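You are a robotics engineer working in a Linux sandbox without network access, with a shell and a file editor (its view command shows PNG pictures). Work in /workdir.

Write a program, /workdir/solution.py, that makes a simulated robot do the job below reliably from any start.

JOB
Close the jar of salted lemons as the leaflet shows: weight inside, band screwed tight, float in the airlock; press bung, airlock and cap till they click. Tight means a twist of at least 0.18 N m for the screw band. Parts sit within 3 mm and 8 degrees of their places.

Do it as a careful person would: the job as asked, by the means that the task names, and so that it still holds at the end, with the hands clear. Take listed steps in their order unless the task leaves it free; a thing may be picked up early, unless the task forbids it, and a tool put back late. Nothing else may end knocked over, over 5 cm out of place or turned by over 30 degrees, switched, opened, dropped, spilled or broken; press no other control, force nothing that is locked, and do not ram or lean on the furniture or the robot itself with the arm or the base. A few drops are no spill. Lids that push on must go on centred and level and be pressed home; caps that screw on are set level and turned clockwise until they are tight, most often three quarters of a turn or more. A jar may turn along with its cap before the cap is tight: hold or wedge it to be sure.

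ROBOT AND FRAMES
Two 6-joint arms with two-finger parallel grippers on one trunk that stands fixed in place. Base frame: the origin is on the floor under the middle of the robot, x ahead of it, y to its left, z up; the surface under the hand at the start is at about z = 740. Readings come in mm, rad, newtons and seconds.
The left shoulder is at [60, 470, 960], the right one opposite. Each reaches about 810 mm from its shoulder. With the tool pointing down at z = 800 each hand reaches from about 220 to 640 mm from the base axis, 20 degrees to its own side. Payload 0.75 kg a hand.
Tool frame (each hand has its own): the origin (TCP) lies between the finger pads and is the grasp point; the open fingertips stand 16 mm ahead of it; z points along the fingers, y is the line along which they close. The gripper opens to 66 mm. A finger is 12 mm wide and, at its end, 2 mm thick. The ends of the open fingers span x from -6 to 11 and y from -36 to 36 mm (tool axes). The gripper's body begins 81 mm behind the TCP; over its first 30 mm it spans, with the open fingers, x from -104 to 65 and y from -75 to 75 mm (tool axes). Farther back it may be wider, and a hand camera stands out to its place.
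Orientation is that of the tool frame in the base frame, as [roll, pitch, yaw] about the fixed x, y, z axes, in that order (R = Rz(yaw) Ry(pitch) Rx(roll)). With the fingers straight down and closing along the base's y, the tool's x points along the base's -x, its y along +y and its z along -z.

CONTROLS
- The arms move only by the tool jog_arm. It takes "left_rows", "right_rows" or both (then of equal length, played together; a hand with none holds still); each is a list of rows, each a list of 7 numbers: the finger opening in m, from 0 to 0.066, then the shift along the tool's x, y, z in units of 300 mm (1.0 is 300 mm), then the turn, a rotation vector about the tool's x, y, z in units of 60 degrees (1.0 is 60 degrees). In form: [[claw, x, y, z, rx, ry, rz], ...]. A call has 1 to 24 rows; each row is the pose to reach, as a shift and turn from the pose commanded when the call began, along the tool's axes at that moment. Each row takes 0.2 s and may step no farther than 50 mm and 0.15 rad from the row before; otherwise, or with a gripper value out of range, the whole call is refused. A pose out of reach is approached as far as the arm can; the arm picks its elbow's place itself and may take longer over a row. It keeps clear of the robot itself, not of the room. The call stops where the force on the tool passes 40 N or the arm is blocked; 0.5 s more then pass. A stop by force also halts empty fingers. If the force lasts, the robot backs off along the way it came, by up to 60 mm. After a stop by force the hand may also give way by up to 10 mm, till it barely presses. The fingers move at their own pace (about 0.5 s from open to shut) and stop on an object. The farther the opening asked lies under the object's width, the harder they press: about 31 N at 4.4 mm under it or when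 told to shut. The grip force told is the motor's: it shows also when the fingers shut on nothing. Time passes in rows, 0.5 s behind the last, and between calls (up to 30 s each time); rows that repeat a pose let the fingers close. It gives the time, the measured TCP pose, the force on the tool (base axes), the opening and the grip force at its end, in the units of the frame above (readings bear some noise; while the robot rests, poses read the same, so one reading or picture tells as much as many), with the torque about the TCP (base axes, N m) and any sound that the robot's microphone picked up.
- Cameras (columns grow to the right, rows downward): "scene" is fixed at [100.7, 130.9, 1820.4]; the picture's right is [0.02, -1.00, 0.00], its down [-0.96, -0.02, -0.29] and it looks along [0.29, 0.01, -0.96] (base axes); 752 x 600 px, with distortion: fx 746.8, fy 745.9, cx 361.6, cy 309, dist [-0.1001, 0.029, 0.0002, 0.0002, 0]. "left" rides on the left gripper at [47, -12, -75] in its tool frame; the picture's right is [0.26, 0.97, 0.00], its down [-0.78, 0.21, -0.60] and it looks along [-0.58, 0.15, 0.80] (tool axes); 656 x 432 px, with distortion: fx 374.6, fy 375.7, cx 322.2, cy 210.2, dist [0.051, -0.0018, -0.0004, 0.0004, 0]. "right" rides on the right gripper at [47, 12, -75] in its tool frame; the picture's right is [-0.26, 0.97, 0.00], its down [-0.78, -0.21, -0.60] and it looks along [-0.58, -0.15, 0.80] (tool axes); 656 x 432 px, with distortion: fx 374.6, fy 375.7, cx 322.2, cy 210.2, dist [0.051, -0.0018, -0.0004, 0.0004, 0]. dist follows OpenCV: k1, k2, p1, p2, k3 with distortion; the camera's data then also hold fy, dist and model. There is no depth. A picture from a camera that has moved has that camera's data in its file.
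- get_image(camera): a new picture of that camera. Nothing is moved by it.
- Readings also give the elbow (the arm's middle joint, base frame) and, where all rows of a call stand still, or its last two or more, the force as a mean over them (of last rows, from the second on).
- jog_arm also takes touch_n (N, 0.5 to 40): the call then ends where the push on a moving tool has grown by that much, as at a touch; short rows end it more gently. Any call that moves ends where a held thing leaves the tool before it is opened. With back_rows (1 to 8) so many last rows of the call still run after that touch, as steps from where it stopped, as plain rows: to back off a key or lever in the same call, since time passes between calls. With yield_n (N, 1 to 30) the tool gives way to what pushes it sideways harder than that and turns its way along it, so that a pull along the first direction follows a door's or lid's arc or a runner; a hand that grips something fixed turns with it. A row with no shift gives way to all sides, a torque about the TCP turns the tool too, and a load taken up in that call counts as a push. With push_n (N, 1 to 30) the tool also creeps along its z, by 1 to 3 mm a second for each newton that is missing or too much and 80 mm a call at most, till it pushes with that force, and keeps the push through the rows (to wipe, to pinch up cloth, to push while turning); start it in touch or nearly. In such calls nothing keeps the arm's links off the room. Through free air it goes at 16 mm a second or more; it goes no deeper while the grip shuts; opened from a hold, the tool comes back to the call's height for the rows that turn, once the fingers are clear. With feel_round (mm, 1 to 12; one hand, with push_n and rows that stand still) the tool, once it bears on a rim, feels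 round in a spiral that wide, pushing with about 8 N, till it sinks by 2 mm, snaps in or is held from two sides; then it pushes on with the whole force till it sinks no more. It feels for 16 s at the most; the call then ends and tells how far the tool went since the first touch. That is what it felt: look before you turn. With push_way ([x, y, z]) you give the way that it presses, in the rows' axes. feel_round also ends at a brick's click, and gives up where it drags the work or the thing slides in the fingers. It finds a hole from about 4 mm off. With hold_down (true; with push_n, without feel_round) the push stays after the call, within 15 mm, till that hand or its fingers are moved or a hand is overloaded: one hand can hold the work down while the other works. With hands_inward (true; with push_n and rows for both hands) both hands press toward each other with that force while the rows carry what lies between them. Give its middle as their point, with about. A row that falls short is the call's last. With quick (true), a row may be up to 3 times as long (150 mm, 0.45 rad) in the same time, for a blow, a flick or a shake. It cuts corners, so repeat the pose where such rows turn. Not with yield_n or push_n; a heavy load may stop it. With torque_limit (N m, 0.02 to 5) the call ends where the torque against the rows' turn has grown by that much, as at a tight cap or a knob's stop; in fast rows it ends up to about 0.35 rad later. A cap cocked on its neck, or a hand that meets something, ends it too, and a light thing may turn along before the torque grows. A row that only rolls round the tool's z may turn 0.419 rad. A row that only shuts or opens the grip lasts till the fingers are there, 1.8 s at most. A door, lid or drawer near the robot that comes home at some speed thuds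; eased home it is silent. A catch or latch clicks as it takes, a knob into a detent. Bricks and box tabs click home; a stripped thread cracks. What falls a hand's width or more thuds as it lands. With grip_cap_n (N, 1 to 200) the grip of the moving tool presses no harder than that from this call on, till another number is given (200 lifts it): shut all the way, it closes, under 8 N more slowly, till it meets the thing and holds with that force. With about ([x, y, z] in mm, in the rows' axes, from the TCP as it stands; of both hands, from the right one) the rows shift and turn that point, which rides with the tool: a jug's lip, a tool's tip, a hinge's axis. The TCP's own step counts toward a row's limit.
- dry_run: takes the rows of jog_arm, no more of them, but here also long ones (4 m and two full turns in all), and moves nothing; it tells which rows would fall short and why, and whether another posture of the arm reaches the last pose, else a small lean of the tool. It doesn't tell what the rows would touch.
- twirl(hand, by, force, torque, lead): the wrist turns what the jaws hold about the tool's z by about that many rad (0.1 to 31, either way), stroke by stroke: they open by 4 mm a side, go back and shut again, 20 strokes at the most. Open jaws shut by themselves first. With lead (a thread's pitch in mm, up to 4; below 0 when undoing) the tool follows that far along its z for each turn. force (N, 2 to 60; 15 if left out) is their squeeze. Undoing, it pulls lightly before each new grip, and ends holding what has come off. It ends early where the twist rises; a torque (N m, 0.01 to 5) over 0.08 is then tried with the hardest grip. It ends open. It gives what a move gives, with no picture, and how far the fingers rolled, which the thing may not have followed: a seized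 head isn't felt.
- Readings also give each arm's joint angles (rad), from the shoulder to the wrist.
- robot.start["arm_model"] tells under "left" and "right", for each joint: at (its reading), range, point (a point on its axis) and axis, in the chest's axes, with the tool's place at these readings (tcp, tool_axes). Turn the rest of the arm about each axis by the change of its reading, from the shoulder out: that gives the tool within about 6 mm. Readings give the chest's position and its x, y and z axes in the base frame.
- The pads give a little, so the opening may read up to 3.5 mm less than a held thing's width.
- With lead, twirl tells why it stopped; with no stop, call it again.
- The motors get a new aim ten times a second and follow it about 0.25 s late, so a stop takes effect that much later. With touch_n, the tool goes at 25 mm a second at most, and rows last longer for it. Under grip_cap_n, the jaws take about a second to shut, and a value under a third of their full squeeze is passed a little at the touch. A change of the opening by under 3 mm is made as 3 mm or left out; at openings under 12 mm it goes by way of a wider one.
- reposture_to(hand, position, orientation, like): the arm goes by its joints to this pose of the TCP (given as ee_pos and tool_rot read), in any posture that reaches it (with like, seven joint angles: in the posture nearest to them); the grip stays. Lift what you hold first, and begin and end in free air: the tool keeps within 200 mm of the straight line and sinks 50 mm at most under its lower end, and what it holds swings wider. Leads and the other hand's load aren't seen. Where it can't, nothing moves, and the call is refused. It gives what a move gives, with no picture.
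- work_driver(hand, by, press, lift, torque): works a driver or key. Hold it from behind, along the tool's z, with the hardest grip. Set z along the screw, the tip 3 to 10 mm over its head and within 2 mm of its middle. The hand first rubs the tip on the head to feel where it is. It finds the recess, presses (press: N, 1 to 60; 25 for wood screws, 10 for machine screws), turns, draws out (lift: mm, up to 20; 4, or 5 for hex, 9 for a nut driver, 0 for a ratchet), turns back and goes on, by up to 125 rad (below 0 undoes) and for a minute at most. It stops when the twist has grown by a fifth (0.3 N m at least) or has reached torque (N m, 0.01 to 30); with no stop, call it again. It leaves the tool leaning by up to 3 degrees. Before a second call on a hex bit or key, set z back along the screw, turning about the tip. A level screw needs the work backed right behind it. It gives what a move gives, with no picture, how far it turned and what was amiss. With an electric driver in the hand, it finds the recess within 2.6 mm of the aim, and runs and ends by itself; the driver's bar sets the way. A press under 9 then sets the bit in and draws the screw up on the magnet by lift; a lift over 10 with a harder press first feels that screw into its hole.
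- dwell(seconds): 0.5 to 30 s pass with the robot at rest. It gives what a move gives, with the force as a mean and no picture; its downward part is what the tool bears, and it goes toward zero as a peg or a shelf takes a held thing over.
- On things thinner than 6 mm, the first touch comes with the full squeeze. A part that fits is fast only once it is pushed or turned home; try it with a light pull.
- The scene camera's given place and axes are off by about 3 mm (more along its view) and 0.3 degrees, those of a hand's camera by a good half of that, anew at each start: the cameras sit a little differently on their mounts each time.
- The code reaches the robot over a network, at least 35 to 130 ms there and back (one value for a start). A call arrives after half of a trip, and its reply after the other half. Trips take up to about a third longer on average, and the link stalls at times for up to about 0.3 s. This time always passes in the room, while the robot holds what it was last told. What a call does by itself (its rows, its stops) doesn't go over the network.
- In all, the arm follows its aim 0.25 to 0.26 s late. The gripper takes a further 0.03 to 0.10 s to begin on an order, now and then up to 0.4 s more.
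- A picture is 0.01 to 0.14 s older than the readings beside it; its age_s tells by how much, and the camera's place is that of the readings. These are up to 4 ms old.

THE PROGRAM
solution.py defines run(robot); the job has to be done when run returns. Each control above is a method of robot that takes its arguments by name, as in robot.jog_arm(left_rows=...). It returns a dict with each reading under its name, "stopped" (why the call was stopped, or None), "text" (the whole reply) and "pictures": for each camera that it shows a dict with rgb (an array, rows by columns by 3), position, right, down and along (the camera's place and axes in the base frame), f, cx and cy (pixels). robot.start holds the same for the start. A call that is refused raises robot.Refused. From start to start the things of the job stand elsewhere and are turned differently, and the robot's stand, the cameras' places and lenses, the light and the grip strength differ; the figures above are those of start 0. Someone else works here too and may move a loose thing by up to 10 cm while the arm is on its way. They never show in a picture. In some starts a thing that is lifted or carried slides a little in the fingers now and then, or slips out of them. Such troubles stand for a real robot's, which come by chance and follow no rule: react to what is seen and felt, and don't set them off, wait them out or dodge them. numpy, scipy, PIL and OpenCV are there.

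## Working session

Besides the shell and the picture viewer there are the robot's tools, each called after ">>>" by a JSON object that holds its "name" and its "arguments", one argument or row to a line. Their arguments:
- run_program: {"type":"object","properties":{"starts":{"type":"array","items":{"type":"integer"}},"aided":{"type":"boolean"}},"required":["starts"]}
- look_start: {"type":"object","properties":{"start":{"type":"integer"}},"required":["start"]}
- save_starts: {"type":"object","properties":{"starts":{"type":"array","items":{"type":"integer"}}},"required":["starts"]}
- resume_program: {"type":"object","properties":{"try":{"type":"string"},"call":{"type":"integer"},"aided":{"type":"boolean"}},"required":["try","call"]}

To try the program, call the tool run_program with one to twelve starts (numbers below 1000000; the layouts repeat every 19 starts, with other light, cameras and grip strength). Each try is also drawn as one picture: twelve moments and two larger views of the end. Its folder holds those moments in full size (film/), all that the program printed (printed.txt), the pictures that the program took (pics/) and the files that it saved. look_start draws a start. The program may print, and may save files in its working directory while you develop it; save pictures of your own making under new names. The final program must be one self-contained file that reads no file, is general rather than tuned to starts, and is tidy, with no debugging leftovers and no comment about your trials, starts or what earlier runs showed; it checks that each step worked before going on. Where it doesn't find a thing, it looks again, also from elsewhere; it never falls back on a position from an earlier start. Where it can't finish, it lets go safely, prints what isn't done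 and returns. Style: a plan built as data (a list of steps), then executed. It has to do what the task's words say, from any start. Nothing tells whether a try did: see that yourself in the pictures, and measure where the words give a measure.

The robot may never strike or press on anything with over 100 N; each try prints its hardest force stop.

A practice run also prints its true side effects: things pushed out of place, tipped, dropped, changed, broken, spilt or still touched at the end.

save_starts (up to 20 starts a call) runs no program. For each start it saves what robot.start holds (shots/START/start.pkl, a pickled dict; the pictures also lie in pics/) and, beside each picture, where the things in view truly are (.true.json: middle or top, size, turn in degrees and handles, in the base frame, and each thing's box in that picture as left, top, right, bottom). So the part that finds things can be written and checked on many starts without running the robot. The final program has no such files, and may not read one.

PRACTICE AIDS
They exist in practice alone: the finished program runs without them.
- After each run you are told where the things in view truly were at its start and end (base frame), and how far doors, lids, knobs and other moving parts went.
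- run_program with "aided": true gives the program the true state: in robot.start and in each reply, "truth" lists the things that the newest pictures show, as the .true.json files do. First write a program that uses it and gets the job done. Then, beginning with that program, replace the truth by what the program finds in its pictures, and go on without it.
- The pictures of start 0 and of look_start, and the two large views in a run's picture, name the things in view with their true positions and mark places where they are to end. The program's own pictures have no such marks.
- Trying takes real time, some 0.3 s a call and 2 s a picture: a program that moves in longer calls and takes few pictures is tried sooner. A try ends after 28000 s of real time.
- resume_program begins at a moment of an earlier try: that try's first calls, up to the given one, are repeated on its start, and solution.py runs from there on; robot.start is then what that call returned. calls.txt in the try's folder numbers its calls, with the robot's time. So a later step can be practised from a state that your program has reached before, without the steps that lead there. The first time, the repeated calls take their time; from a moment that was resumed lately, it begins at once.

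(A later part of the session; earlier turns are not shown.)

```bash
cd /workdir && cp dev/wrapper.py solution.py && cat solution.py && wc -l dev/src/*.py && cat dev/src/00_head.py dev/src/10_geom.py dev/src/20_arm.py dev/src/30_parts.py
```

```text
import sys; sys.path.insert(0,'/workdir/dev')
from harness import traced
def run(robot): traced(robot)
   23 dev/src/00_head.py
   78 dev/src/10_geom.py
   73 dev/src/20_arm.py
  130 dev/src/30_parts.py
  245 dev/src/40_vision.py
  140 dev/src/50_world.py
   53 dev/src/55_stock.py
   81 dev/src/60_room.py
  173 dev/src/70_motion.py
   53 dev/src/75_grasp.py
  204 dev/src/80_work.py
  140 dev/src/83_hands.py
  324 dev/src/85_job.py
 1717 total
"""Closes the jar of salted lemons: weight, lid, screw band, bung, airlock cup, float and cap.

The parts are found by colour and measured by fitting their outlines in the pictures. The same
measurements calibrate the arms. Lengths are in mm, angles in rad and forces in N.
"""
from collections import Counter, namedtuple
from copy import copy
from itertools import product

import cv2
import numpy as np
from scipy import ndimage
from scipy.spatial.transform import Rotation

TABLE = 740.0
UP = np.array([0.0, 0.0, 1.0])
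SIDE = {"left": 1.0, "right": -1.0}


class Setback(Exception):
    """A step went wrong in a way that another attempt may put right."""


# ---------------------------------------------------------------- geometry

def turn(vector):
    return cv2.Rodrigues(np.asarray(vector, float))[0]


def turn_vector(matrix):
    return Rotation.from_matrix(matrix).as_rotvec()


def turn_y(angle):
    c, s = np.cos(angle), np.sin(angle)
    return np.array([[c, 0, s], [0, 1, 0], [-s, 0, c]])


def turn_z(angle):
    c, s = np.cos(angle), np.sin(angle)
    return np.array([[c, -s, 0], [s, c, 0], [0, 0, 1]])


def frame(axes=np.eye(3), origin=(0, 0, 0)):
    result = np.eye(4)
    result[:3, :3], result[:3, 3] = axes, origin
    return result


def inverse(f):
    return frame(f[:3, :3].T, -f[:3, :3].T @ f[:3, 3])


def swing(vector, pivot, shift=0.0):
    """The motion that turns by a rotation vector about a pivot and then shifts."""
    axes = turn(vector)
    return frame(axes, pivot - axes @ pivot + shift)


def raised(f, height):
    return frame(origin=height * UP) @ f


def carry(f, points):
    return points @ f[:3, :3].T + f[:3, 3]


def carry_pose(f, pose):
    """A round part's pose is six numbers: its middle and its axis."""
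    return np.r_[carry(f, pose[:3]), f[:3, :3] @ pose[3:]]


def unit(vector):
    return vector / (np.linalg.norm(vector, axis=-1, keepdims=True) + 1e-12)


def wrap(angle):
    return (angle + np.pi) % (2 * np.pi) - np.pi


def ramp(value):
    return np.clip(value, 0, 1)


def passes(eye, rays, solid):
    """Which rays from the eye miss a convex solid, given as rows (a, b, c, d) with a x + b y + c z <= d."""
    rate = rays @ solid[:, :3].T + 1e-9
    cut = (solid[:, 3] - solid[:, :3] @ eye) / rate
    return np.where(rate < 0, cut, 0).max(-1) >= np.where(rate > 0, cut, 1).min(-1)


def spread(position, tilt):
    """Covariance of a pose with these standard deviations."""
    return np.diag([position ** 2] * 3 + [tilt ** 2] * 3).astype(float)


def tool_axes(heading, lean):
    """Fingers down and leaning towards the heading; a positive lean has the camera underneath."""
    return turn_z(heading) @ turn_y(np.pi - lean)


# ---------------------------------------------------------------- the arms

UPPER_ARM, ELBOW_BEND, FOREARM, HAND = np.hypot(60, 300), np.arctan2(60, 300), 300.0, 199.7
JOINT_LOW = np.array([-3.054, -1.815, 0.035, -3.054, -1.833, -3.054])
JOINT_HIGH = np.array([3.054, 1.222, 3.107, 3.054, 2.199, 3.054])
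STIFFNESS = np.array([70.0, 265.0, 227.0, 58.0, 75.0, 20.0])  # N m per rad
FINGERTIP = np.array([3.0, 0.0, 16.0])
OPEN = 66.0


def shoulder(hand):
    return np.array([60.0, 470.0 * SIDE[hand], 960.0])


def chain(hand, q):
    """The tool frame, the joints' axes and a point on each axis."""
    sign = -SIDE[hand]
    base = turn_z(sign * q[0])
    root = shoulder(hand)
    elbow = root + base @ turn_y(q[1] + ELBOW_BEND)[:, 2] * UPPER_ARM
    fore = base @ turn_y(q[1] + q[2])
    wrist = elbow + fore[:, 2] * FOREARM
    rolled = fore @ turn_z(sign * q[3])
    tool = rolled @ turn_y(q[4]) @ turn_z(sign * q[5])
    axes = np.array([sign * UP, base[:, 1], base[:, 1], sign * fore[:, 2], rolled[:, 1], sign * tool[:, 2]])
    return frame(tool, wrist + tool[:, 2] * HAND), axes, np.array([root, root, elbow, wrist, wrist, wrist])


def jacobian(hand, q):
    tool, axes, points = chain(hand, q)
    return np.vstack([np.cross(axes, tool[:3, 3] - points).T, axes.T])


def postures(hand, tool):
    """The joint angles, for both ways of bending the wrist, that put the tool there."""
    sign = -SIDE[hand]
    wrist = tool[:3, 3] - HAND * tool[:3, 2] - shoulder(hand)
    cosine = (wrist @ wrist - UPPER_ARM ** 2 - FOREARM ** 2) / (2 * UPPER_ARM * FOREARM)
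    if abs(cosine) > 1:
        return []
    heading, bend = np.arctan2(wrist[1], wrist[0]), np.arccos(cosine)
    rise = (np.arctan2(np.hypot(wrist[0], wrist[1]), wrist[2])
            - np.arctan2(FOREARM * np.sin(bend), UPPER_ARM + FOREARM * cosine))
    m = (turn_z(heading) @ turn_y(rise + bend)).T @ tool[:3, :3]
    arm = [sign * heading, rise - ELBOW_BEND, bend + ELBOW_BEND]
    a, b, c = np.arctan2(m[1, 2], m[0, 2]), np.arccos(np.clip(m[2, 2], -1, 1)), np.arctan2(m[2, 1], -m[2, 0])
    return [np.array(arm + [sign * a, b, sign * c]),
            np.array(arm + [wrap(sign * a + np.pi), -b, wrap(sign * c + np.pi)])]


def read_joints(reply, hand):
    """The joint angles, refined by the finer reading of the tool's pose."""
    q = np.delete(reply[hand + "_joint angles"], 2)
    tool = chain(hand, q)[0]
    axes = Rotation.from_euler("xyz", reply[hand + "_tool_rot"]).as_matrix()
    weight = 1 / np.array([0.2] * 3 + [0.0012] * 3)
    miss = np.r_[reply[hand + "_ee_pos"] - tool[:3, 3], turn_vector(axes @ tool[:3, :3].T)] * weight
    j = jacobian(hand, q) * weight[:, None]
    return q + np.linalg.solve(j.T @ j + np.eye(6) / 0.0006 ** 2, j.T @ miss)


def joint_lag(hand, q):
    """How far the commands lead the joints: the mean, from gravity, and the half-width, from friction."""
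    tool, axes, points = chain(hand, q)
    masses = [(1, 0.8, (points[1] + points[2]) / 2), (2, 1.0, 0.55 * points[2] + 0.45 * points[3]),
              (5, 1.0, carry(tool, np.array([-15.0, 0.0, -120.0])))]
    load = np.array([9.81e-3 * sum(kg * axes[j] @ np.cross(UP, at - points[j]) for last, kg, at in masses if last >= j)
                     for j in range(6)])
    mean = -load * [0, 2.4, 1.8, 11, 6.3, 0]
    half = np.array([2.5, 4.2 + 1.15 * abs(load[1]), 7.8, 2.5, 3.2, 2.5])
    return mean / 1000, half / 1000


# ---------------------------------------------------------------- the parts

class Shape:
    """A round part, given in (radius, height) from its foot.

    The profile is its cross-section. Rings, walls and dark lines show as edges in a picture, and
    the painted stretch of the surface has its colour. The bulk is the room it takes up, as
    cylinders (radius, from, to). It can rest on the table at these tilts (degrees), the usual one first.
    """

    def __init__(self, name, colour, profile, rings, walls, painted, rests=(0, 90, 180),
                 lines=(), bulk=None, clear=False):
        self.name, self.colour, self.rests, self.clear = name, colour, np.radians(rests), clear
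        self.radius, self.height = np.max([*profile, *rings], axis=0)
        self.bulk = bulk or [(self.radius, 0, self.height)]
        middle = np.array([0, self.height / 2])
        self.profile = np.array(profile) - middle
        self.rings = np.array([*lines, *rings]) - middle
        self.lines, self.squash = len(lines), np.eye(3)
        self.walls = np.reshape(walls, (-1, 2, 2)) - middle
        self.size = np.hypot(self.radius, self.height / 2)
        section = np.zeros((int(self.height * 4) + 9, int(self.radius * 4) + 9), np.uint8)
        corners = [(r + 1 if r else -1, z + 1) for r, z in profile]
        cv2.fillPoly(section, [np.round(np.multiply(corners, 64)).astype(np.int32)], 1, shift=4)
        self.core = cv2.erode(section, np.ones((3, 3), np.uint8)).astype(bool)
        r, z = np.linspace(*(np.array(painted) - middle), 8).T
        angle = np.arange(96) * 2.4
        self.paint = np.c_[np.tile(r, 12) * np.cos(angle), np.tile(r, 12) * np.sin(angle), np.tile(z, 12)]

    @staticmethod
    def facing(pose):
        """The part's frame, with its x axis towards the origin (the camera)."""
        side = unit(np.cross(pose[:3], pose[3:]) + 1e-9)
        return frame(np.c_[np.cross(side, pose[3:]), side, pose[3:]], pose[:3])

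    def hides(self, pose, points):
        """Which points, in the camera's frame, lie behind the part."""
        rays, length = unit(points), np.linalg.norm(points, axis=1)
        nearest = rays @ pose[:3]
        hidden = (pose[:3] @ pose[:3] - nearest ** 2 < self.size ** 2) & (length > nearest - self.size)
        far = np.minimum(length - 0.8, nearest + self.size)[hidden, None]
        depth = far + np.minimum(nearest[hidden, None] - self.size - far, 0) * np.linspace(0, 1, 40) ** 1.5
        x, y, z = np.moveaxis(carry(inverse(self.facing(pose)), depth[..., None] * rays[hidden, None]), -1, 0)
        row = np.clip((z + self.height / 2 + 1) * 4 + 0.5, 0, self.core.shape[0] - 1).astype(int)
        column = np.clip((np.hypot(x, y) + 1) * 4 + 0.5, 0, self.core.shape[1] - 1).astype(int)
        hidden[hidden] = self.core[row, column].any(axis=1)
        return hidden

    def edges(self, pose, spacing):
        """Points and tangents of the edges that face the camera, and the number of the edge of each."""
        own = self.facing(pose)
        eye = inverse(own)[:3, 3]
        rows = []
        for n, (r, z) in enumerate(self.rings):
            a = np.linspace(0, 2 * np.pi, int(np.clip(2 * np.pi * r / spacing, 12, 120)), endpoint=False)
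            rows.append(np.c_[r * np.cos(a), r * np.sin(a), z + 0 * a, -np.sin(a), np.cos(a), 0 * a, n + 0 * a])
        for n, ((r0, z0), (r1, z1)) in enumerate(self.walls, len(self.rings)):
            slope = (r1 - r0) / (z1 - z0)
            cosine = (r0 + slope * (eye[2] - z0)) / max(eye[0], 1e-6)
            if abs(cosine) < 1:
                count = int(np.clip((z1 - z0) * unit(eye)[0] / spacing, 1, 40))
                z = z0 + (z1 - z0) * (np.arange(count) + 0.5) / count
                r = r0 + slope * (z - z0)
                for sine in np.sqrt(1 - cosine ** 2) * np.array([1, -1]):
                    along = np.tile([slope * cosine, slope * sine, 1, n], (count, 1))
                    rows.append(np.c_[r * cosine, r * sine, z, along])
        rows = np.vstack(rows)
        points = carry(own, rows[:, :3])
        shown = ~self.hides(pose, points) | (self.clear & (rows[:, 6] >= len(self.rings)))
        return (pose[:3] + (points[shown] - pose[:3]) @ self.squash, rows[shown, 3:6] @ own[:3, :3].T @ self.squash,
                rows[shown, 6].astype(int))

    def squashed(self, direction, share):
        """The same part, squeezed to a share of its width in one direction."""
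        other = copy(self)
        other.squash = np.eye(3) - (1 - share) * np.outer(direction, direction)
        return other

    def depth(self, tilt):
        """How far the part reaches under its middle when it's tilted this much."""
        return (self.profile @ [np.sin(tilt), -np.cos(tilt)]).max()

    def resting(self, x, y, tilt=0.0, heading=0.0):
        return np.r_[x, y, TABLE + self.depth(tilt), (turn_z(heading) @ turn_y(tilt))[:, 2]]

    def point(self, pose, height):
        """The point on the axis at this height over the foot."""
        return pose[:3] + pose[3:] * (height - self.height / 2)


JAR = Shape("jar", "yellow",
            [(0, 0), (46.8, 0), (46.8, 13.5), (45, 14.5), (44, 14.5), (44, 85), (21, 108), (0, 108)],
            rings=[(46.8, 0), (46.8, 13.5), (45, 14.5), (22.1, 111.6), (22.1, 133.8), (25.7, 133.8)],
            walls=[[(46.8, 0), (46.8, 13.5)]], painted=[(30, 40), (15, 105)], rests=[0],
            bulk=[(47, 0, 98), (36, 98, 109), (27, 109, 134)])
WEIGHT = Shape("weight", "brown",
               [(0, 0), (19, 0), (20, 1), (20, 7), (8.1, 9), (6.9, 19.6), (5.9, 20.6), (0, 20.6)],
               rings=[(20, 7), (6.9, 19.6), (5.9, 20.6), (8.1, 9)], walls=[[(20, 1), (20, 7)]],
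               painted=[(18, 7), (2, 11)], rests=[0, 136, 180])
LID = Shape("lid", "white",
            [(7.2, 0), (21, 0), (21, 5.6), (25.75, 5.6), (25.75, 7.8), (12.5, 8), (12.5, 19.2), (7.2, 19.2)],
            rings=[(25.75, 5.6), (25.75, 7.8), (12.5, 19.1), (7.2, 18.2)], walls=[[(12.5, 8), (12.5, 19)]],
            painted=[(19, 8), (11, 18)], rests=[0, 139, 180])
BAND = Shape("band", "gold",
             [(26.5, 0), (29.25, 0), (29.25, 15.7), (27.8, 17.5), (19.5, 17.5), (19.5, 15), (26.5, 15)],
             rings=[(29.25, 0), (29.2, 15.7), (27.8, 17.5), (19.5, 17.5)], walls=[[(29.25, 0), (29.25, 15.7)]],
             painted=[(28, 6), (22, 17)])
BUNG = Shape("bung", "red",
             [(4.1, 0), (6.5, 0), (7.1, 3), (7.1, 8.6), (11.5, 8.6), (11.5, 19.5), (4.1, 19.5)],
             rings=[(6.5, 0), (11.5, 8.6), (11.46, 19.5), (4.1, 18.5)],
             walls=[[(11.46, 8.6), (11.46, 19.5)], [(7.1, 3), (7.1, 8.6)]], painted=[(10, 10), (8, 19)],
             rests=[0, 60, 90, 180])
CUP = Shape("airlock cup", "white",
            [(0, 0), (2.5, 0), (3.9, 3), (3.9, 15.3), (15, 15.3), (16, 17.3), (16, 61.8), (13.5, 61.8),
             (13.5, 17.5), (0, 17.5)],
            rings=[(2.5, 0), (15, 15.4), (15.8, 61.8), (13.5, 61.8)], lines=[(16.1, 39)],
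            walls=[[(16, 17.3), (16, 61.3)], [(13.5, 18), (13.5, 61)], [(3.9, 3), (3.9, 15.3)]],
            painted=[(11, 20), (11, 58)], rests=[90, 180], bulk=[(4, 0, 15), (16, 15, 62)], clear=True)
FLOAT = Shape("float", "orange", [(0, 0), (8.93, 0), (8.93, 30.9), (8, 32), (0, 32)],
              rings=[(8.93, 0), (8.93, 30.9)], walls=[[(8.93, 0), (8.93, 30.9)]], painted=[(7, 3), (6, 30)])
CAP = Shape("cap", "green", [(0, 0), (19.35, 0), (19.35, 12), (18.3, 13), (0, 13)],
            rings=[(19.35, 0), (19.3, 12.2)], walls=[[(19.35, 0), (19.35, 12)]], painted=[(18, 4), (4, 13)])
SHAPES = [JAR, BUNG, CAP, BAND, FLOAT, WEIGHT, LID, CUP]

# Hue and its spread in degrees, then the least and the most saturation.
COLOURS = {"red": (5, 9, 0.5, 2), "orange": (27, 8, 0.62, 2), "brown": (12, 15, 0.22, 0.68),
           "gold": (45, 11, 0.25, 2), "yellow": (52, 11, 0.35, 2), "green": (130, 28, 0.2, 2),
           "wood": (32, 9, 0.25, 0.7), "table": (210, 25, 0.11, 2)}
```

```bash
cd /workdir && cat dev/src/40_vision.py
```

```text
# ---------------------------------------------------------------- pictures

Sighting = namedtuple("Sighting", "pose covariance quality shown")  # in the camera's frame
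FAINT = 0.2  # sightings of a lower quality count for nothing


def camera_frame(data):
    u, _, v = np.linalg.svd(np.c_[data["right"], data["down"], data["along"]])
    return frame(u @ v, data["position"])


def finger_solids(opening):
    """Each finger as two convex solids in the tool frame."""
    half, solids = opening / 2, []
    for side in (1, -1):
        blade = [(0, 0, 1, 16.5), (0, 0, -1, 60), (1, 0, 0.19, 11.6), (-1, 0, 0.34, 8.0),
                 (0, side, 0.46, half + 9.9), (0, -side, -0.09, -half - 0.9)]
        root = [(0, 0, 1, -52), (0, 0, -1, 70), (1, 0, 0, 32), (-1, 0, 0, 30),
                (0, side, 0, half + 42), (0, -side, 0, -half - 4.5)]
        solids += [np.array(blade), np.array(root)]
    return solids


class Picture:
    """One picture with its lens. Points and poses are in the camera's frame."""

    def __init__(self, data, mount=None, opening=None):
        self.rgb, self.mount, self.opening = data["rgb"], mount, opening
        self.size = np.array(self.rgb.shape[1::-1])
        self.focal = np.array([data["f"], data.get("fy", data["f"])])
        self.centre = np.array([data["cx"], data["cy"]])
        self.lens = data.get("dist", np.zeros(5))
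        self.log = cv2.GaussianBlur(np.log(self.rgb.astype(np.float32) + 25), (0, 0), 0.7)
        gx, gy = cv2.Sobel(self.log, -1, 1, 0) / 4, cv2.Sobel(self.log, -1, 0, 1) / 4
        steep = np.sqrt((gx * gx + gy * gy).sum(2))
        # Edge directions as doubled angles, so that dark-to-light and light-to-dark count alike.
        self.grain = np.dstack([(gx * gx - gy * gy).sum(2), 2 * (gx * gy).sum(2)])
        self.grain /= (steep * (steep + 0.12) + 1e-6)[..., None]
        self.hsv = cv2.cvtColor(cv2.GaussianBlur(self.rgb.astype(np.float32), (0, 0), 0.8), cv2.COLOR_RGB2HSV)
        self.maps = {}
        # Every fourth pixel: 1 where the fingers leave the view free.
        grid = np.dstack(np.meshgrid(*(np.arange(0.0, n, 4) for n in self.size)))
        lens = np.array([[self.focal[0], 0, self.centre[0]], [0, self.focal[1], self.centre[1]], [0, 0, 1]])
        rays = cv2.undistortPoints(grid.reshape(-1, 1, 2), lens, np.array(self.lens, float))[:, 0]
        far = np.c_[rays, np.ones(len(rays))] * 1000
        self.uncovered = self.shows(far).reshape(grid.shape[:2]).astype(np.float32)

    def colour(self, name):
        """How much each pixel has this colour, from 0 to 1."""
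        if name not in self.maps:
            hue, saturation, value = cv2.split(self.hsv)
            if name == "white":
                match = ramp(1.2 - saturation / 0.3) * ramp(value / np.median(value) * 3 - 1.8)
            elif name == "warm":
                match = ramp(1 - (self.log[..., 2] - self.log[..., 0]) / 0.35)
            else:
                middle, width, least, most = COLOURS[name]
                match = (ramp(2 - 1.5 * np.abs((hue - middle + 180) % 360 - 180) / width) * ramp(value / 12 - 1)
                         * ramp((saturation - least) * 10 + 0.5) * ramp((most - saturation) * 10 + 0.5))
            if name == "table":
                match = np.maximum(match, ramp((self.rgb[..., 2] - 243.0) / 8))
            self.maps[name] = match.astype(np.float32)
        return self.maps[name]

    def project(self, points):
        x, y = np.moveaxis(np.clip(points[..., :2] / np.maximum(points[..., 2:], 1), -1.3, 1.3), -1, 0)
        k1, k2, p1, p2 = self.lens[:4]
        r2 = x * x + y * y
        gain = 1 + k1 * r2 + k2 * r2 * r2
        return np.stack([x * gain + 2 * p1 * x * y + p2 * (r2 + 2 * x * x),
                         y * gain + 2 * p2 * x * y + p1 * (r2 + 2 * y * y)], -1) * self.focal + self.centre

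    def shows(self, points, others=()):
        """Which points are in view and behind neither a finger nor one of the other parts."""
        pixels = self.project(points)
        shown = (points[:, 2] > 20) & (pixels > 3).all(1) & (pixels < self.size - 4).all(1)
        if self.opening is not None:
            for solid in finger_solids(self.opening):
                shown &= passes(self.mount[:3, 3], points @ self.mount[:3, :3].T, solid)
        for shape, pose in others:
            shown[shown] = ~shape.hides(pose, points[shown])
        return shown

    @staticmethod
    def sample(image, pixels, border=cv2.BORDER_REPLICATE):
        grid = np.array(pixels, np.float32, ndmin=3, order="C")
        return cv2.remap(image, grid, None, cv2.INTER_LINEAR, borderMode=border)

    def outline(self, shape, pose, others=()):
        """The visible edge points of a part, their pixels, normals and edge numbers, and their share of all."""
        points, tangents, edge = shape.edges(pose, 3.5 * np.linalg.norm(pose[:3]) / self.focal[0])
        shown = self.shows(points, others)
        points, pixels = points[shown], self.project(points[shown])
        along = unit(self.project(points + 0.2 * tangents[shown]) - pixels)
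        return points, pixels, along[:, ::-1] * [1, -1], edge[shown], shown.mean()

    def agreement(self, pixels, normals, reach):
        """How well the picture's edges follow an outline, for each shift of up to reach pixels."""
        cells = np.round(pixels).astype(int)
        low, high = cells.min(0), cells.max(0) + 1
        stencil = np.zeros((*(high - low)[::-1], 2), np.float32)
        doubled = np.c_[normals[:, 0] ** 2 - normals[:, 1] ** 2, 2 * normals[:, 0] * normals[:, 1]]
        np.add.at(stencil, tuple((cells - low).T[::-1]), doubled)
        x, y = np.meshgrid(np.arange(low[0] - reach, high[0] + reach), np.arange(low[1] - reach, high[1] + reach))
        window = cv2.remap(self.grain, x.astype(np.float32), y.astype(np.float32), cv2.INTER_NEAREST)
        return cv2.matchTemplate(window, stencil, cv2.TM_CCORR) / len(pixels)

    def align(self, shape, guesses, reach, others=()):
        """Shifts each guess by up to reach mm across the view to its best fit; best first."""
        results = []
        for pose in guesses:
            _, pixels, normals, _, share = self.outline(shape, pose, others)
            if len(pixels) < 12:
                continue
            scale = self.focal[0] / pose[2]
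            span = int(np.clip(reach * scale, 2, 70))
            score = cv2.GaussianBlur(self.agreement(pixels, normals, span), (0, 0), 1.0) * share ** 0.25
            row, column = np.unravel_index(score.argmax(), score.shape)
            results.append((score.max(), pose + np.r_[column - span, row - span, 0, 0, 0, 0] / scale))
        return [pose for _, pose in sorted(results, key=lambda result: -result[0])]

    def edge_peaks(self, pixels, normals, dark, reach):
        """Offsets and strengths of the edges (or dark lines) that cross each normal."""
        offsets = np.arange(-reach - 2.5, reach + 2.6, 0.5)
        lines = pixels[:, None] + offsets[:, None] * normals[:, None]
        aside = normals[:, None, ::-1] * [1.5, -1.5]
        level = sum(self.sample(self.log, lines + k * aside) for k in (-1, 0, 1)) / 3
        edge = np.linalg.norm(level[:, 7:-3] - level[:, 3:-7], axis=2)
        trough = np.maximum((level[:, 10:] + level[:, :-10]) / 2 - level[:, 5:-5], 0).sum(2)
        strength = np.where(dark[:, None], trough, edge)
        before, here, after = strength[:, :-2], strength[:, 1:-1], strength[:, 2:]
        peak = (here >= before) & (here > after)
        between = 0.25 * (before - after) / np.minimum(before - 2 * here + after, -1e-6)
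        return offsets[6:-6] + peak * between, peak * here / (here + 0.12)

    def fit(self, shape, guess, covariance, others=(), expected=None):
        """Fits a part's outline to the edges near a guess; None if too little of it shows.

        Colour counts for less where the part is expected, since it may lie in the hand's shadow.
        """
        pose, prior = guess, np.linalg.inv(covariance)
        expected, least_tint = (guess, 0.0) if expected is None else (expected, 0.33)
        for reach, widths in ((5, (3, 2, 1.5)), (3, (1.5, 1, 1)), (2.5, (1, 0.7, 0.7))):
            points, pixels, normals, edge, share = self.outline(shape, pose, others)
            dark = edge < shape.lines
            if len(points) < 12:
                return None
            slope = np.stack([((self.project(points + 0.01 * e) - pixels) * normals).sum(1) * 100
                              for e in np.eye(3)], 1)
            j = np.c_[slope, np.cross(np.cross(points - pose[:3], slope), pose[3:])]
            offsets, strengths = self.edge_peaks(pixels, normals, dark, reach)
            step, each = np.zeros(6), np.arange(len(points))
            for width in widths:
                pull = strengths ** 2 / (1 + ((offsets - (j @ step)[:, None]) / width) ** 2) ** 2
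                best = pull.argmax(1)
                weight = 2 * pull[each, best]
                information = j.T @ (j * weight[:, None]) + prior
                step = np.linalg.solve(information, j.T @ (weight * offsets[each, best]) + prior @ (expected - pose))
            pose = np.r_[pose[:3] + step[:3], unit(pose[3:] + step[3:])]
        paint = carry(shape.facing(pose), shape.paint)
        paint = paint[self.shows(paint, others)]
        tint = self.sample(self.colour(shape.colour), self.project(paint)).mean() if len(paint) > 7 else 0.45
        grain = self.sample(self.grain, pixels + normals * (j @ step)[:, None])[0]
        match = grain[:, 0] * (normals[:, 0] ** 2 - normals[:, 1] ** 2) + grain[:, 1] * 2 * normals.prod(1)
        match = np.average(np.where(dark, np.sqrt(pull.max(1)), match), weights=1 / (np.bincount(edge)[edge] + 6))
        pixel = np.linalg.norm(pose[:3]) / self.focal[0]
        blur = spread(0.25 * pixel, 0.4 * pixel / shape.size)
        blur[:3, :3] += np.outer(pose[:3], pose[:3]) * (0.3 * pixel / shape.size) ** 2
        return Sighting(pose, np.linalg.inv(information) + blur, match * ramp(max(tint, least_tint) / 0.6), share)

    def track(self, shape, expected, covariance, others=()):
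        """Measures a part close to where it is expected."""
        ray = unit(expected[:3])
        across = np.eye(3) - np.outer(ray, ray)
        reach = 3 * np.sqrt(np.linalg.eigvalsh(across @ covariance[:3, :3] @ across)[-1])
        depth = np.sqrt(ray @ covariance[:3, :3] @ ray)
        steps = (0, -1.2, 1.2) if depth * shape.size * self.focal[0] > 2 * expected[2] ** 2 else (0,)
        guesses = [expected + np.r_[ray, 0, 0, 0] * depth * k for k in steps]
        square = np.eye(3) - np.outer(expected[3:], expected[3:])
        variances, directions = np.linalg.eigh(square @ covariance[3:, 3:] @ square)
        for variance, direction in zip(variances, directions.T):
            count = min(int(np.sqrt(max(variance, 0)) / 0.06), 4)
            guesses = [np.r_[guess[:3], unit(guess[3:] + 0.1 * k * direction)]
                       for guess in guesses for k in range(-count, count + 1)]
        fits = [self.fit(shape, guess, covariance, others, expected)
                for guess in self.align(shape, guesses, reach, others)[:1 + (len(guesses) > 3)]]
        return max(filter(None, fits), key=lambda sighting: sighting.quality, default=None)

    def recognise(self, shape, expectations, others=()):
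        """The best sighting for some pairs of pose and covariance, favouring the earlier; None if it's faint."""
        best, least = None, FAINT + 0.05
        for pose, covariance in expectations:
            sighting = self.track(shape, pose, covariance, others)
            if sighting and sighting.quality > least:
                best, least = sighting, sighting.quality + 0.06
        return best

    def search(self, shape, camera, slack, tilts, others=()):
        """Sightings of a part anywhere on the table, best first; slack is the camera's doubt, in rad."""
        x, y = np.meshgrid(np.arange(150, 800, 2.5), np.arange(-600, 600, 2.5), indexing="ij")
        z = TABLE + shape.depth(tilts[0]) * (1.2 if tilts[0] == 0 else 1)
        to_camera = inverse(camera)
        points = carry(to_camera, np.dstack([x, y, z + 0 * x]))
        pixels = self.project(points)
        shown = self.sample(self.uncovered, pixels / 4, cv2.BORDER_CONSTANT) * (points[..., 2] > 20)
        tint, table = (self.sample(self.colour(name), pixels) * shown for name in (shape.colour, "table"))
        width = shape.radius / 2.5
        blobs = cv2.GaussianBlur(tint, (0, 0), 0.7 * width) - cv2.GaussianBlur(tint, (0, 0), 1.8 * width)
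        blobs *= ramp(0.1 + 3 * cv2.GaussianBlur(table, (0, 0), 1.5 * width))
        peaks = np.argwhere((blobs > 0.015) & (blobs == ndimage.maximum_filter(blobs, int(2 * width))))
        sightings = []
        for (i, k), tilt in product(sorted(peaks, key=lambda peak: -blobs[tuple(peak)])[:6], tilts):
            lying = np.sin(tilt) > 0.1
            poses = [carry_pose(to_camera, shape.resting(x[i, k], y[i, k], tilt, heading))
                     for heading in np.arange(24 if lying else 1) * np.pi / 12]
            if slack > 0.02 and not lying:
                poses = [poses[0] * np.repeat([1 + slack * n, 1], 3) for n in (-1, 0, 1)]
            for guess in self.align(shape, poses, 0.7 * shape.size + 4, others)[:2 if lying else 1]:
                covariance = spread(4, 0.12 if lying else slack + 0.01)
                covariance[:3, :3] += np.outer(guess[:3], guess[:3]) * slack ** 2
                sighting = self.fit(shape, guess, covariance, others)
                if sighting:
                    credit = self.on_table(shape, sighting.pose) * ramp(0.3 + sighting.shown)
                    if shape.clear and lying:
                        credit *= self.stem_first(shape, sighting.pose, others)
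                    sightings.append(sighting._replace(quality=sighting.quality * credit))
        return sorted(sightings, key=lambda sighting: -sighting.quality)

    def stem_first(self, shape, pose, others):
        """Near 1 if the stem shows at the foot of a lying part, near 0.2 if it shows at the other end."""
        tints = []
        for low in (3, shape.height + 4):
            points = np.array([shape.point(pose, low + height) for height in range(9)])
            points = points[self.shows(points - 5 * unit(points), others)]
            tints.append(self.sample(self.colour(shape.colour), self.project(points)).mean() if len(points) else 0.3)
        return ramp(0.75 + 0.6 * (tints[0] - tints[1]))

    def on_table(self, shape, pose):
        """Near 1 if the table shows round a part, near 0 for a drawing on the leaflet."""
        a = np.linspace(0, 2 * np.pi, 32, endpoint=False)
        ring = pose[:3] + np.c_[np.cos(a), np.sin(a), 0 * a] * (shape.size + 3)
        ring = ring[self.shows(ring)]
        return ramp(0.2 + 2.5 * self.sample(self.colour("table"), self.project(ring)).mean()) if len(ring) else 0.0
```

```bash
cd /workdir && cat dev/src/50_world.py dev/src/55_stock.py dev/src/60_room.py
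```

```text
# ---------------------------------------------------------------- what is known

View = namedtuple("View", "camera q picture")


class World:
    """Estimates the errors of the arms and the cameras together with the poses of the parts.

    An arm's errors: six joint offsets, the turn and shift of its base, and those of its camera.
    The earlier belief (mean, prior) and the sightings made since give the state and its covariance.
    """

    ARM_DOUBT = np.repeat([0.04, 0.005, 3.0, 0.003, 1.2], [6, 3, 3, 3, 3])
    SCENE_DOUBT = np.repeat([0.007, 4.0], 3)

    def __init__(self, start):
        doubts = {"left": self.ARM_DOUBT, "right": self.ARM_DOUBT, "scene": self.SCENE_DOUBT,
                  **dict.fromkeys(SHAPES, np.ones(6))}
        ends = np.cumsum([len(doubt) for doubt in doubts.values()])
        self.index = dict(zip(doubts, np.split(np.arange(ends[-1]), ends[:-1])))
        self.state, self.covariance = np.zeros(ends[-1]), np.diag(np.concatenate(list(doubts.values())) ** 2)
        self.mean, self.prior, self.sightings = self.state.copy(), self.covariance.copy(), []
        self.placed = []
        self.scene, self.mounts = camera_frame(start["pictures"]["scene"]), {}
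        for hand in SIDE:
            tool = chain(hand, read_joints(start, hand))[0]
            axes = tool[:3, :3].T @ camera_frame(start["pictures"][hand])[:3, :3]
            self.mounts[hand] = frame(axes, [47.15, -12.5 * SIDE[hand], -75.5])

    def remove(self, shape):
        self.placed = [other for other in self.placed if other is not shape]
        self.sightings = [sighting for sighting in self.sightings if sighting[1] is not shape]

    def place(self, shape, pose, doubt, on=None):
        """Starts a new belief about a part's pose. If it sits on another part, it moves with that."""
        self.remove(shape)
        self.placed.append(shape)
        index = self.index[shape]
        self.mean[index] = self.state[index] = pose
        for matrix in (self.prior, self.covariance):
            matrix[index] = matrix[self.index[on]] if on else 0
            matrix[:, index] = matrix[:, self.index[on]] if on else 0
            matrix[index, index] += np.square(doubt)

    def place_on_table(self, shape, pose):
        level = abs(pose[5]) > 0.99
        self.place(shape, pose, [100, 100, 0.3, 0.004, 0.004, 0.01] if level else [100, 100, 0.7, 1, 1, 0.02])

    def unsettle(self, keys, doubt, shift=0.0):
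        """Allows for a change that these parts, or the errors of an arm, have in common."""
        index = np.concatenate([self.index[key] for key in keys])
        for values, matrix in ((self.mean, self.prior), (self.state, self.covariance)):
            values[index] += np.tile(shift + np.zeros(len(doubt)), len(keys))
            matrix[np.ix_(index, index)] += np.tile(np.diag(np.square(doubt)), (len(keys), len(keys)))

    def pose(self, shape):
        return self.state[self.index[shape]]

    def parts(self, *left_out):
        return [(shape, self.pose(shape)) for shape in self.placed if shape not in left_out]

    def base(self, hand):
        errors = self.state[self.index[hand]]
        return swing(errors[6:9], shoulder(hand), errors[9:12])

    def offsets(self, hand):
        return self.state[self.index[hand][:6]]

    def tool(self, hand, q):
        """Where the tool truly is when the joints read q."""
        return self.base(hand) @ chain(hand, q + self.offsets(hand))[0]

    def postures(self, hand, tool):
        """The joint readings at which the tool truly is there."""
        return [q - self.offsets(hand) for q in postures(hand, inverse(self.base(hand)) @ tool)]

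    def mount(self, hand):
        errors = self.state[self.index[hand]]
        return swing(errors[12:15], FINGERTIP, errors[15:]) @ self.mounts[hand]

    def camera(self, view):
        """A view's camera frame, and for each of its errors the turn and shift that it causes."""
        def free(axes, pivot):
            return np.block([[axes.T, np.cross(pivot, axes.T)], [0 * axes, axes.T]])

        if view.camera == "scene":
            errors, place = self.state[self.index["scene"]], self.scene[:3, 3]
            return swing(errors[:3], place, errors[3:]) @ self.scene, free(np.eye(3), place)
        hand = view.camera
        tool, axes, points = chain(hand, view.q + self.offsets(hand))
        twists = np.vstack([np.c_[axes, np.cross(points, axes)], free(np.eye(3), shoulder(hand)),
                            free(tool[:3, :3], carry(tool, FINGERTIP))])
        return self.base(hand) @ tool @ self.mount(hand), twists

    def in_view(self, view, *left_out):
        """The parts and their poses in a view's camera frame."""
        to_camera = inverse(self.camera(view)[0])
        return [(shape, carry_pose(to_camera, pose)) for shape, pose in self.parts(*left_out)]

    def linearise(self, view, shape):
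        """A part's pose in a view, its derivatives and the indices of the state that they belong to."""
        camera, twists = self.camera(view)
        pose, axes = self.pose(shape), camera[:3, :3]
        by_errors = -np.c_[(np.cross(twists[:, :3], pose[:3]) + twists[:, 3:]) @ axes,
                           np.cross(twists[:, :3], pose[3:]) @ axes].T
        return (carry_pose(inverse(camera), pose), np.c_[by_errors, np.kron(np.eye(2), axes.T)],
                np.r_[self.index[view.camera], self.index[shape]])

    def predict(self, view, shape):
        """Where a part should show in a view, with the covariance of that."""
        pose, j, index = self.linearise(view, shape)
        return pose, j @ self.covariance[np.ix_(index, index)] @ j.T

    def add(self, view, shape, sighting):
        wobble = spread(0.15 + 0.0012 * np.linalg.norm(sighting.pose[:3]), 0.003)
        self.sightings.append((view, shape, sighting.pose,
                               np.linalg.cholesky(np.linalg.inv(sighting.covariance + wobble)).T))

    def solve(self, tolerances=(12, 6, 3, 3)):
        """Robust least squares, one round for each tolerance (in standard deviations)."""
        earlier = np.linalg.inv(self.prior)
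        for tolerance in tolerances:
            information, pull = earlier.copy(), earlier @ (self.mean - self.state)
            for view, shape, seen, weights in self.sightings:
                pose, j, index = self.linearise(view, shape)
                j, miss = weights @ j, weights @ (seen - pose)
                trust = 1 / (1 + miss @ miss / tolerance ** 2)
                information[np.ix_(index, index)] += trust * j.T @ j
                pull[index] += trust * j.T @ miss
            self.covariance = np.linalg.inv(information)
            self.state = self.state + self.covariance @ pull
            for shape in self.placed:
                self.state[self.index[shape][3:]] = unit(self.pose(shape)[3:])

    def learn(self):
        """Works the sightings into the belief for good."""
        self.solve()
        self.mean, self.prior, self.sightings = self.state.copy(), (self.covariance + self.covariance.T) / 2, []


# ---------------------------------------------------------------- finding parts

def on_the_table(shape, camera, pose):
    """The resting pose, in the base frame, that a sighting stands for."""
    middle, axis = np.split(carry_pose(camera, pose), 2)
    tilt = min(shape.rests, key=lambda rest: abs(rest - np.arccos(np.clip(axis[2], -1, 1))))
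    rest, eye = shape.resting(0, 0, tilt, np.arctan2(axis[1], axis[0])), camera[:3, 3]
    rest[:3] = eye + (middle - eye) * (rest[2] - eye[2]) / min(middle[2] - eye[2], -1)
    return rest


def agree(world, shape, found, gate, least=0.04):
    """Places a part at the free spot that most of the (view, sightings) pairs bear out. True if there is one."""
    spots = [[(s, on_the_table(shape, world.camera(view)[0], s.pose)) for s in sightings if s.quality > FAINT]
             for view, sightings in found]
    best, most = None, least
    for sighting, pose in (pair for pairs in spots for pair in pairs):
        if gate < 20 and any(np.linalg.norm((at - pose)[:2]) < other.radius + 0.3 * shape.radius
                             for other, at in world.parts(shape)):
            continue
        backers = []
        for (view, _), pairs in zip(found, spots):
            near = [s for s, other in pairs
                    if np.linalg.norm(other[:3] - pose[:3]) < gate and other[3:] @ pose[3:] > 0.9]
            backers += [(view, s) for s in near[:1]]
        support = sum((s.quality - FAINT) ** 2 for _, s in backers) + 0.1 * (sighting.quality - FAINT) ** 2
        if support > most:
            best, most = (pose, backers), support
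    if best:
        world.place_on_table(shape, best[0])
        for view, sighting in best[1]:
            world.add(view, shape, sighting)
    return best is not None


def search(world, shape, view, tilts):
    """A calibrated view and the sightings of a part in it."""
    return view, view.picture.search(shape, world.camera(view)[0], 0.012, tilts, world.in_view(view, shape))


def calibrate(world, views):
    """Finds the standing parts in the first pictures and calibrates the arms on them."""
    found = {shape: [(view, view.picture.search(shape, world.camera(view)[0],
                                                0.01 if view.camera == "scene" else 0.06, [0.0]))
                     for view in views] for shape in SHAPES if shape.rests[0] == 0}
    for gate in (70, 25, 12):
        for shape in found:
            world.remove(shape)
        for shape in found:
            agree(world, shape, found[shape], gate)
        world.solve([*(gate / 5 * np.array([8, 4, 2, 1, 1])), 4, 3, 3])


# ---------------------------------------------------------------- what is in the way

# The levels at which the outline has the colour, the turns tried (degrees), the least distance from
# the robot, the margin to add, and how far the front leans back over the whole height.
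Furnishing = namedtuple("Furnishing", "colour levels length width height turns nearest margin slant")
FURNISHINGS = [Furnishing("warm", (0,), 420, 193, 267, range(-30, 31, 2), 480, 2, 130),  # leaflet
               Furnishing("wood", (28,), 124, 56, 28, range(-90, 90, 3), 250, 1, 0),  # drainer
               Furnishing("wood", (12, 60, 120), 48, 48, 182, (0,), 450, 10, 0)]  # salt mill
CELL = 3.0
GRID = np.dstack(np.meshgrid(np.arange(150, 900, CELL), np.arange(-600, 600, CELL), indexing="ij"))


def level_map(world, views, colour, height, blocks=()):
    """The mean of a colour on a level plane, over the views in which no block hides the cell."""
    cells = np.dstack([GRID, np.full(GRID.shape[:2], TABLE + height)])
    total = count = 0
    for view in views:
        picture, camera = view.picture, world.camera(view)[0]
        points = carry(inverse(camera), cells)
        pixels = picture.project(points)
        shown = picture.sample(picture.uncovered, pixels / 4, cv2.BORDER_CONSTANT) * (points[..., 2] > 20)
        for planes in blocks:
            shown *= passes(camera[:3, 3], cells - camera[:3, 3], planes)
        total, count = total + shown * picture.sample(picture.colour(colour), pixels), count + shown
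    return (total / np.maximum(count, 1.5)).astype(np.float32)


def block(place, width, length, height, margin=0.0, slant=0.0):
    """A block that stands on the table, as a convex solid."""
    normals = unit(np.array([(-1, 0, slant / height), (1, 0, 0), (0, 1, 0), (0, -1, 0), UP])) @ place[:3, :3].T
    points = np.array([(-width, 0, 0), (width, 0, 0), (0, length, 0), (0, -length, 0), (0, 0, 2 * height)]) / 2
    return np.c_[normals, (normals * carry(place, points)).sum(1) + margin]


def find_block(world, views, thing, blocks):
    """The block that a furnishing takes up, or None if it doesn't show."""
    tint = np.min([level_map(world, views, thing.colour, level, blocks) for level in thing.levels], axis=0)
    span = int(np.hypot(thing.length, thing.width) / 2 / CELL) + 6
    around = np.dstack(np.mgrid[-span:span + 1, -span:span + 1]) * CELL
    most, place = 0.3, None
    for angle in np.radians(thing.turns):
        outside = (np.abs(around @ turn_z(angle)[:2, :2]) - [thing.width / 2, thing.length / 2]).max(2)
        rim = -outside * np.exp(-(outside / 7) ** 2)
        kernel = sum(sign * part / part.sum() for sign, part in ((1, ramp(rim)), (-1, ramp(-rim)), (0.3, outside < 0)))
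        score = cv2.filter2D(tint, -1, kernel, borderType=cv2.BORDER_REPLICATE) * (GRID[..., 0] > thing.nearest)
        if score.max() > most:
            most, place = score.max(), frame(turn_z(angle), [*GRID.reshape(-1, 2)[score.argmax()], TABLE])
    if place is None:
        return None
    return block(place, thing.width, thing.length, thing.height, thing.margin, thing.slant)


class Room:
    """The table top and the furnishings on and beside it."""

    def __init__(self, world, views):
        table = level_map(world, views, "table", 0)
        on_top = cv2.morphologyEx((table > 0.3).astype(np.uint8), cv2.MORPH_CLOSE, np.ones((33, 33), np.uint8))
        self.inland = cv2.distanceTransform(np.pad(on_top, 1), cv2.DIST_L2, 3)[1:-1, 1:-1] * CELL
        middle = (np.abs(GRID[:, 0, 0] - 420) < 80)
        off_top = (np.median(on_top[middle], axis=0) < 0.5) & (GRID[0, :, 1] < -200)
        edge = GRID[0, off_top, 1].max(initial=-600)
        self.blocks = []
        for thing in FURNISHINGS:
            planes = find_block(world, views, thing, self.blocks)
            if planes is not None:
                self.blocks.append(planes)
        self.blocks.append(block(frame(origin=[650, edge - 250, TABLE]), 400, 400, 255))  # the plant's table

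    def distance(self, points, parts):
        """Distance of each point from the furnishings and from the parts, given as (shape, pose)."""
        distances = [(points @ planes[:, :3].T - planes[:, 3]).max(-1) for planes in self.blocks]
        for shape, pose in parts:
            along = (points - pose[:3]) @ pose[3:]
            off_axis = np.linalg.norm(points - pose[:3] - along[..., None] * pose[3:], axis=-1)
            for radius, low, high in shape.bulk:
                gaps = np.array([off_axis - radius, np.abs(along + (shape.height - low - high) / 2) - (high - low) / 2])
                distances.append(np.linalg.norm(np.maximum(gaps, 0), axis=0) + np.minimum(gaps.max(0), 0))
        return np.min(distances, axis=0)
```

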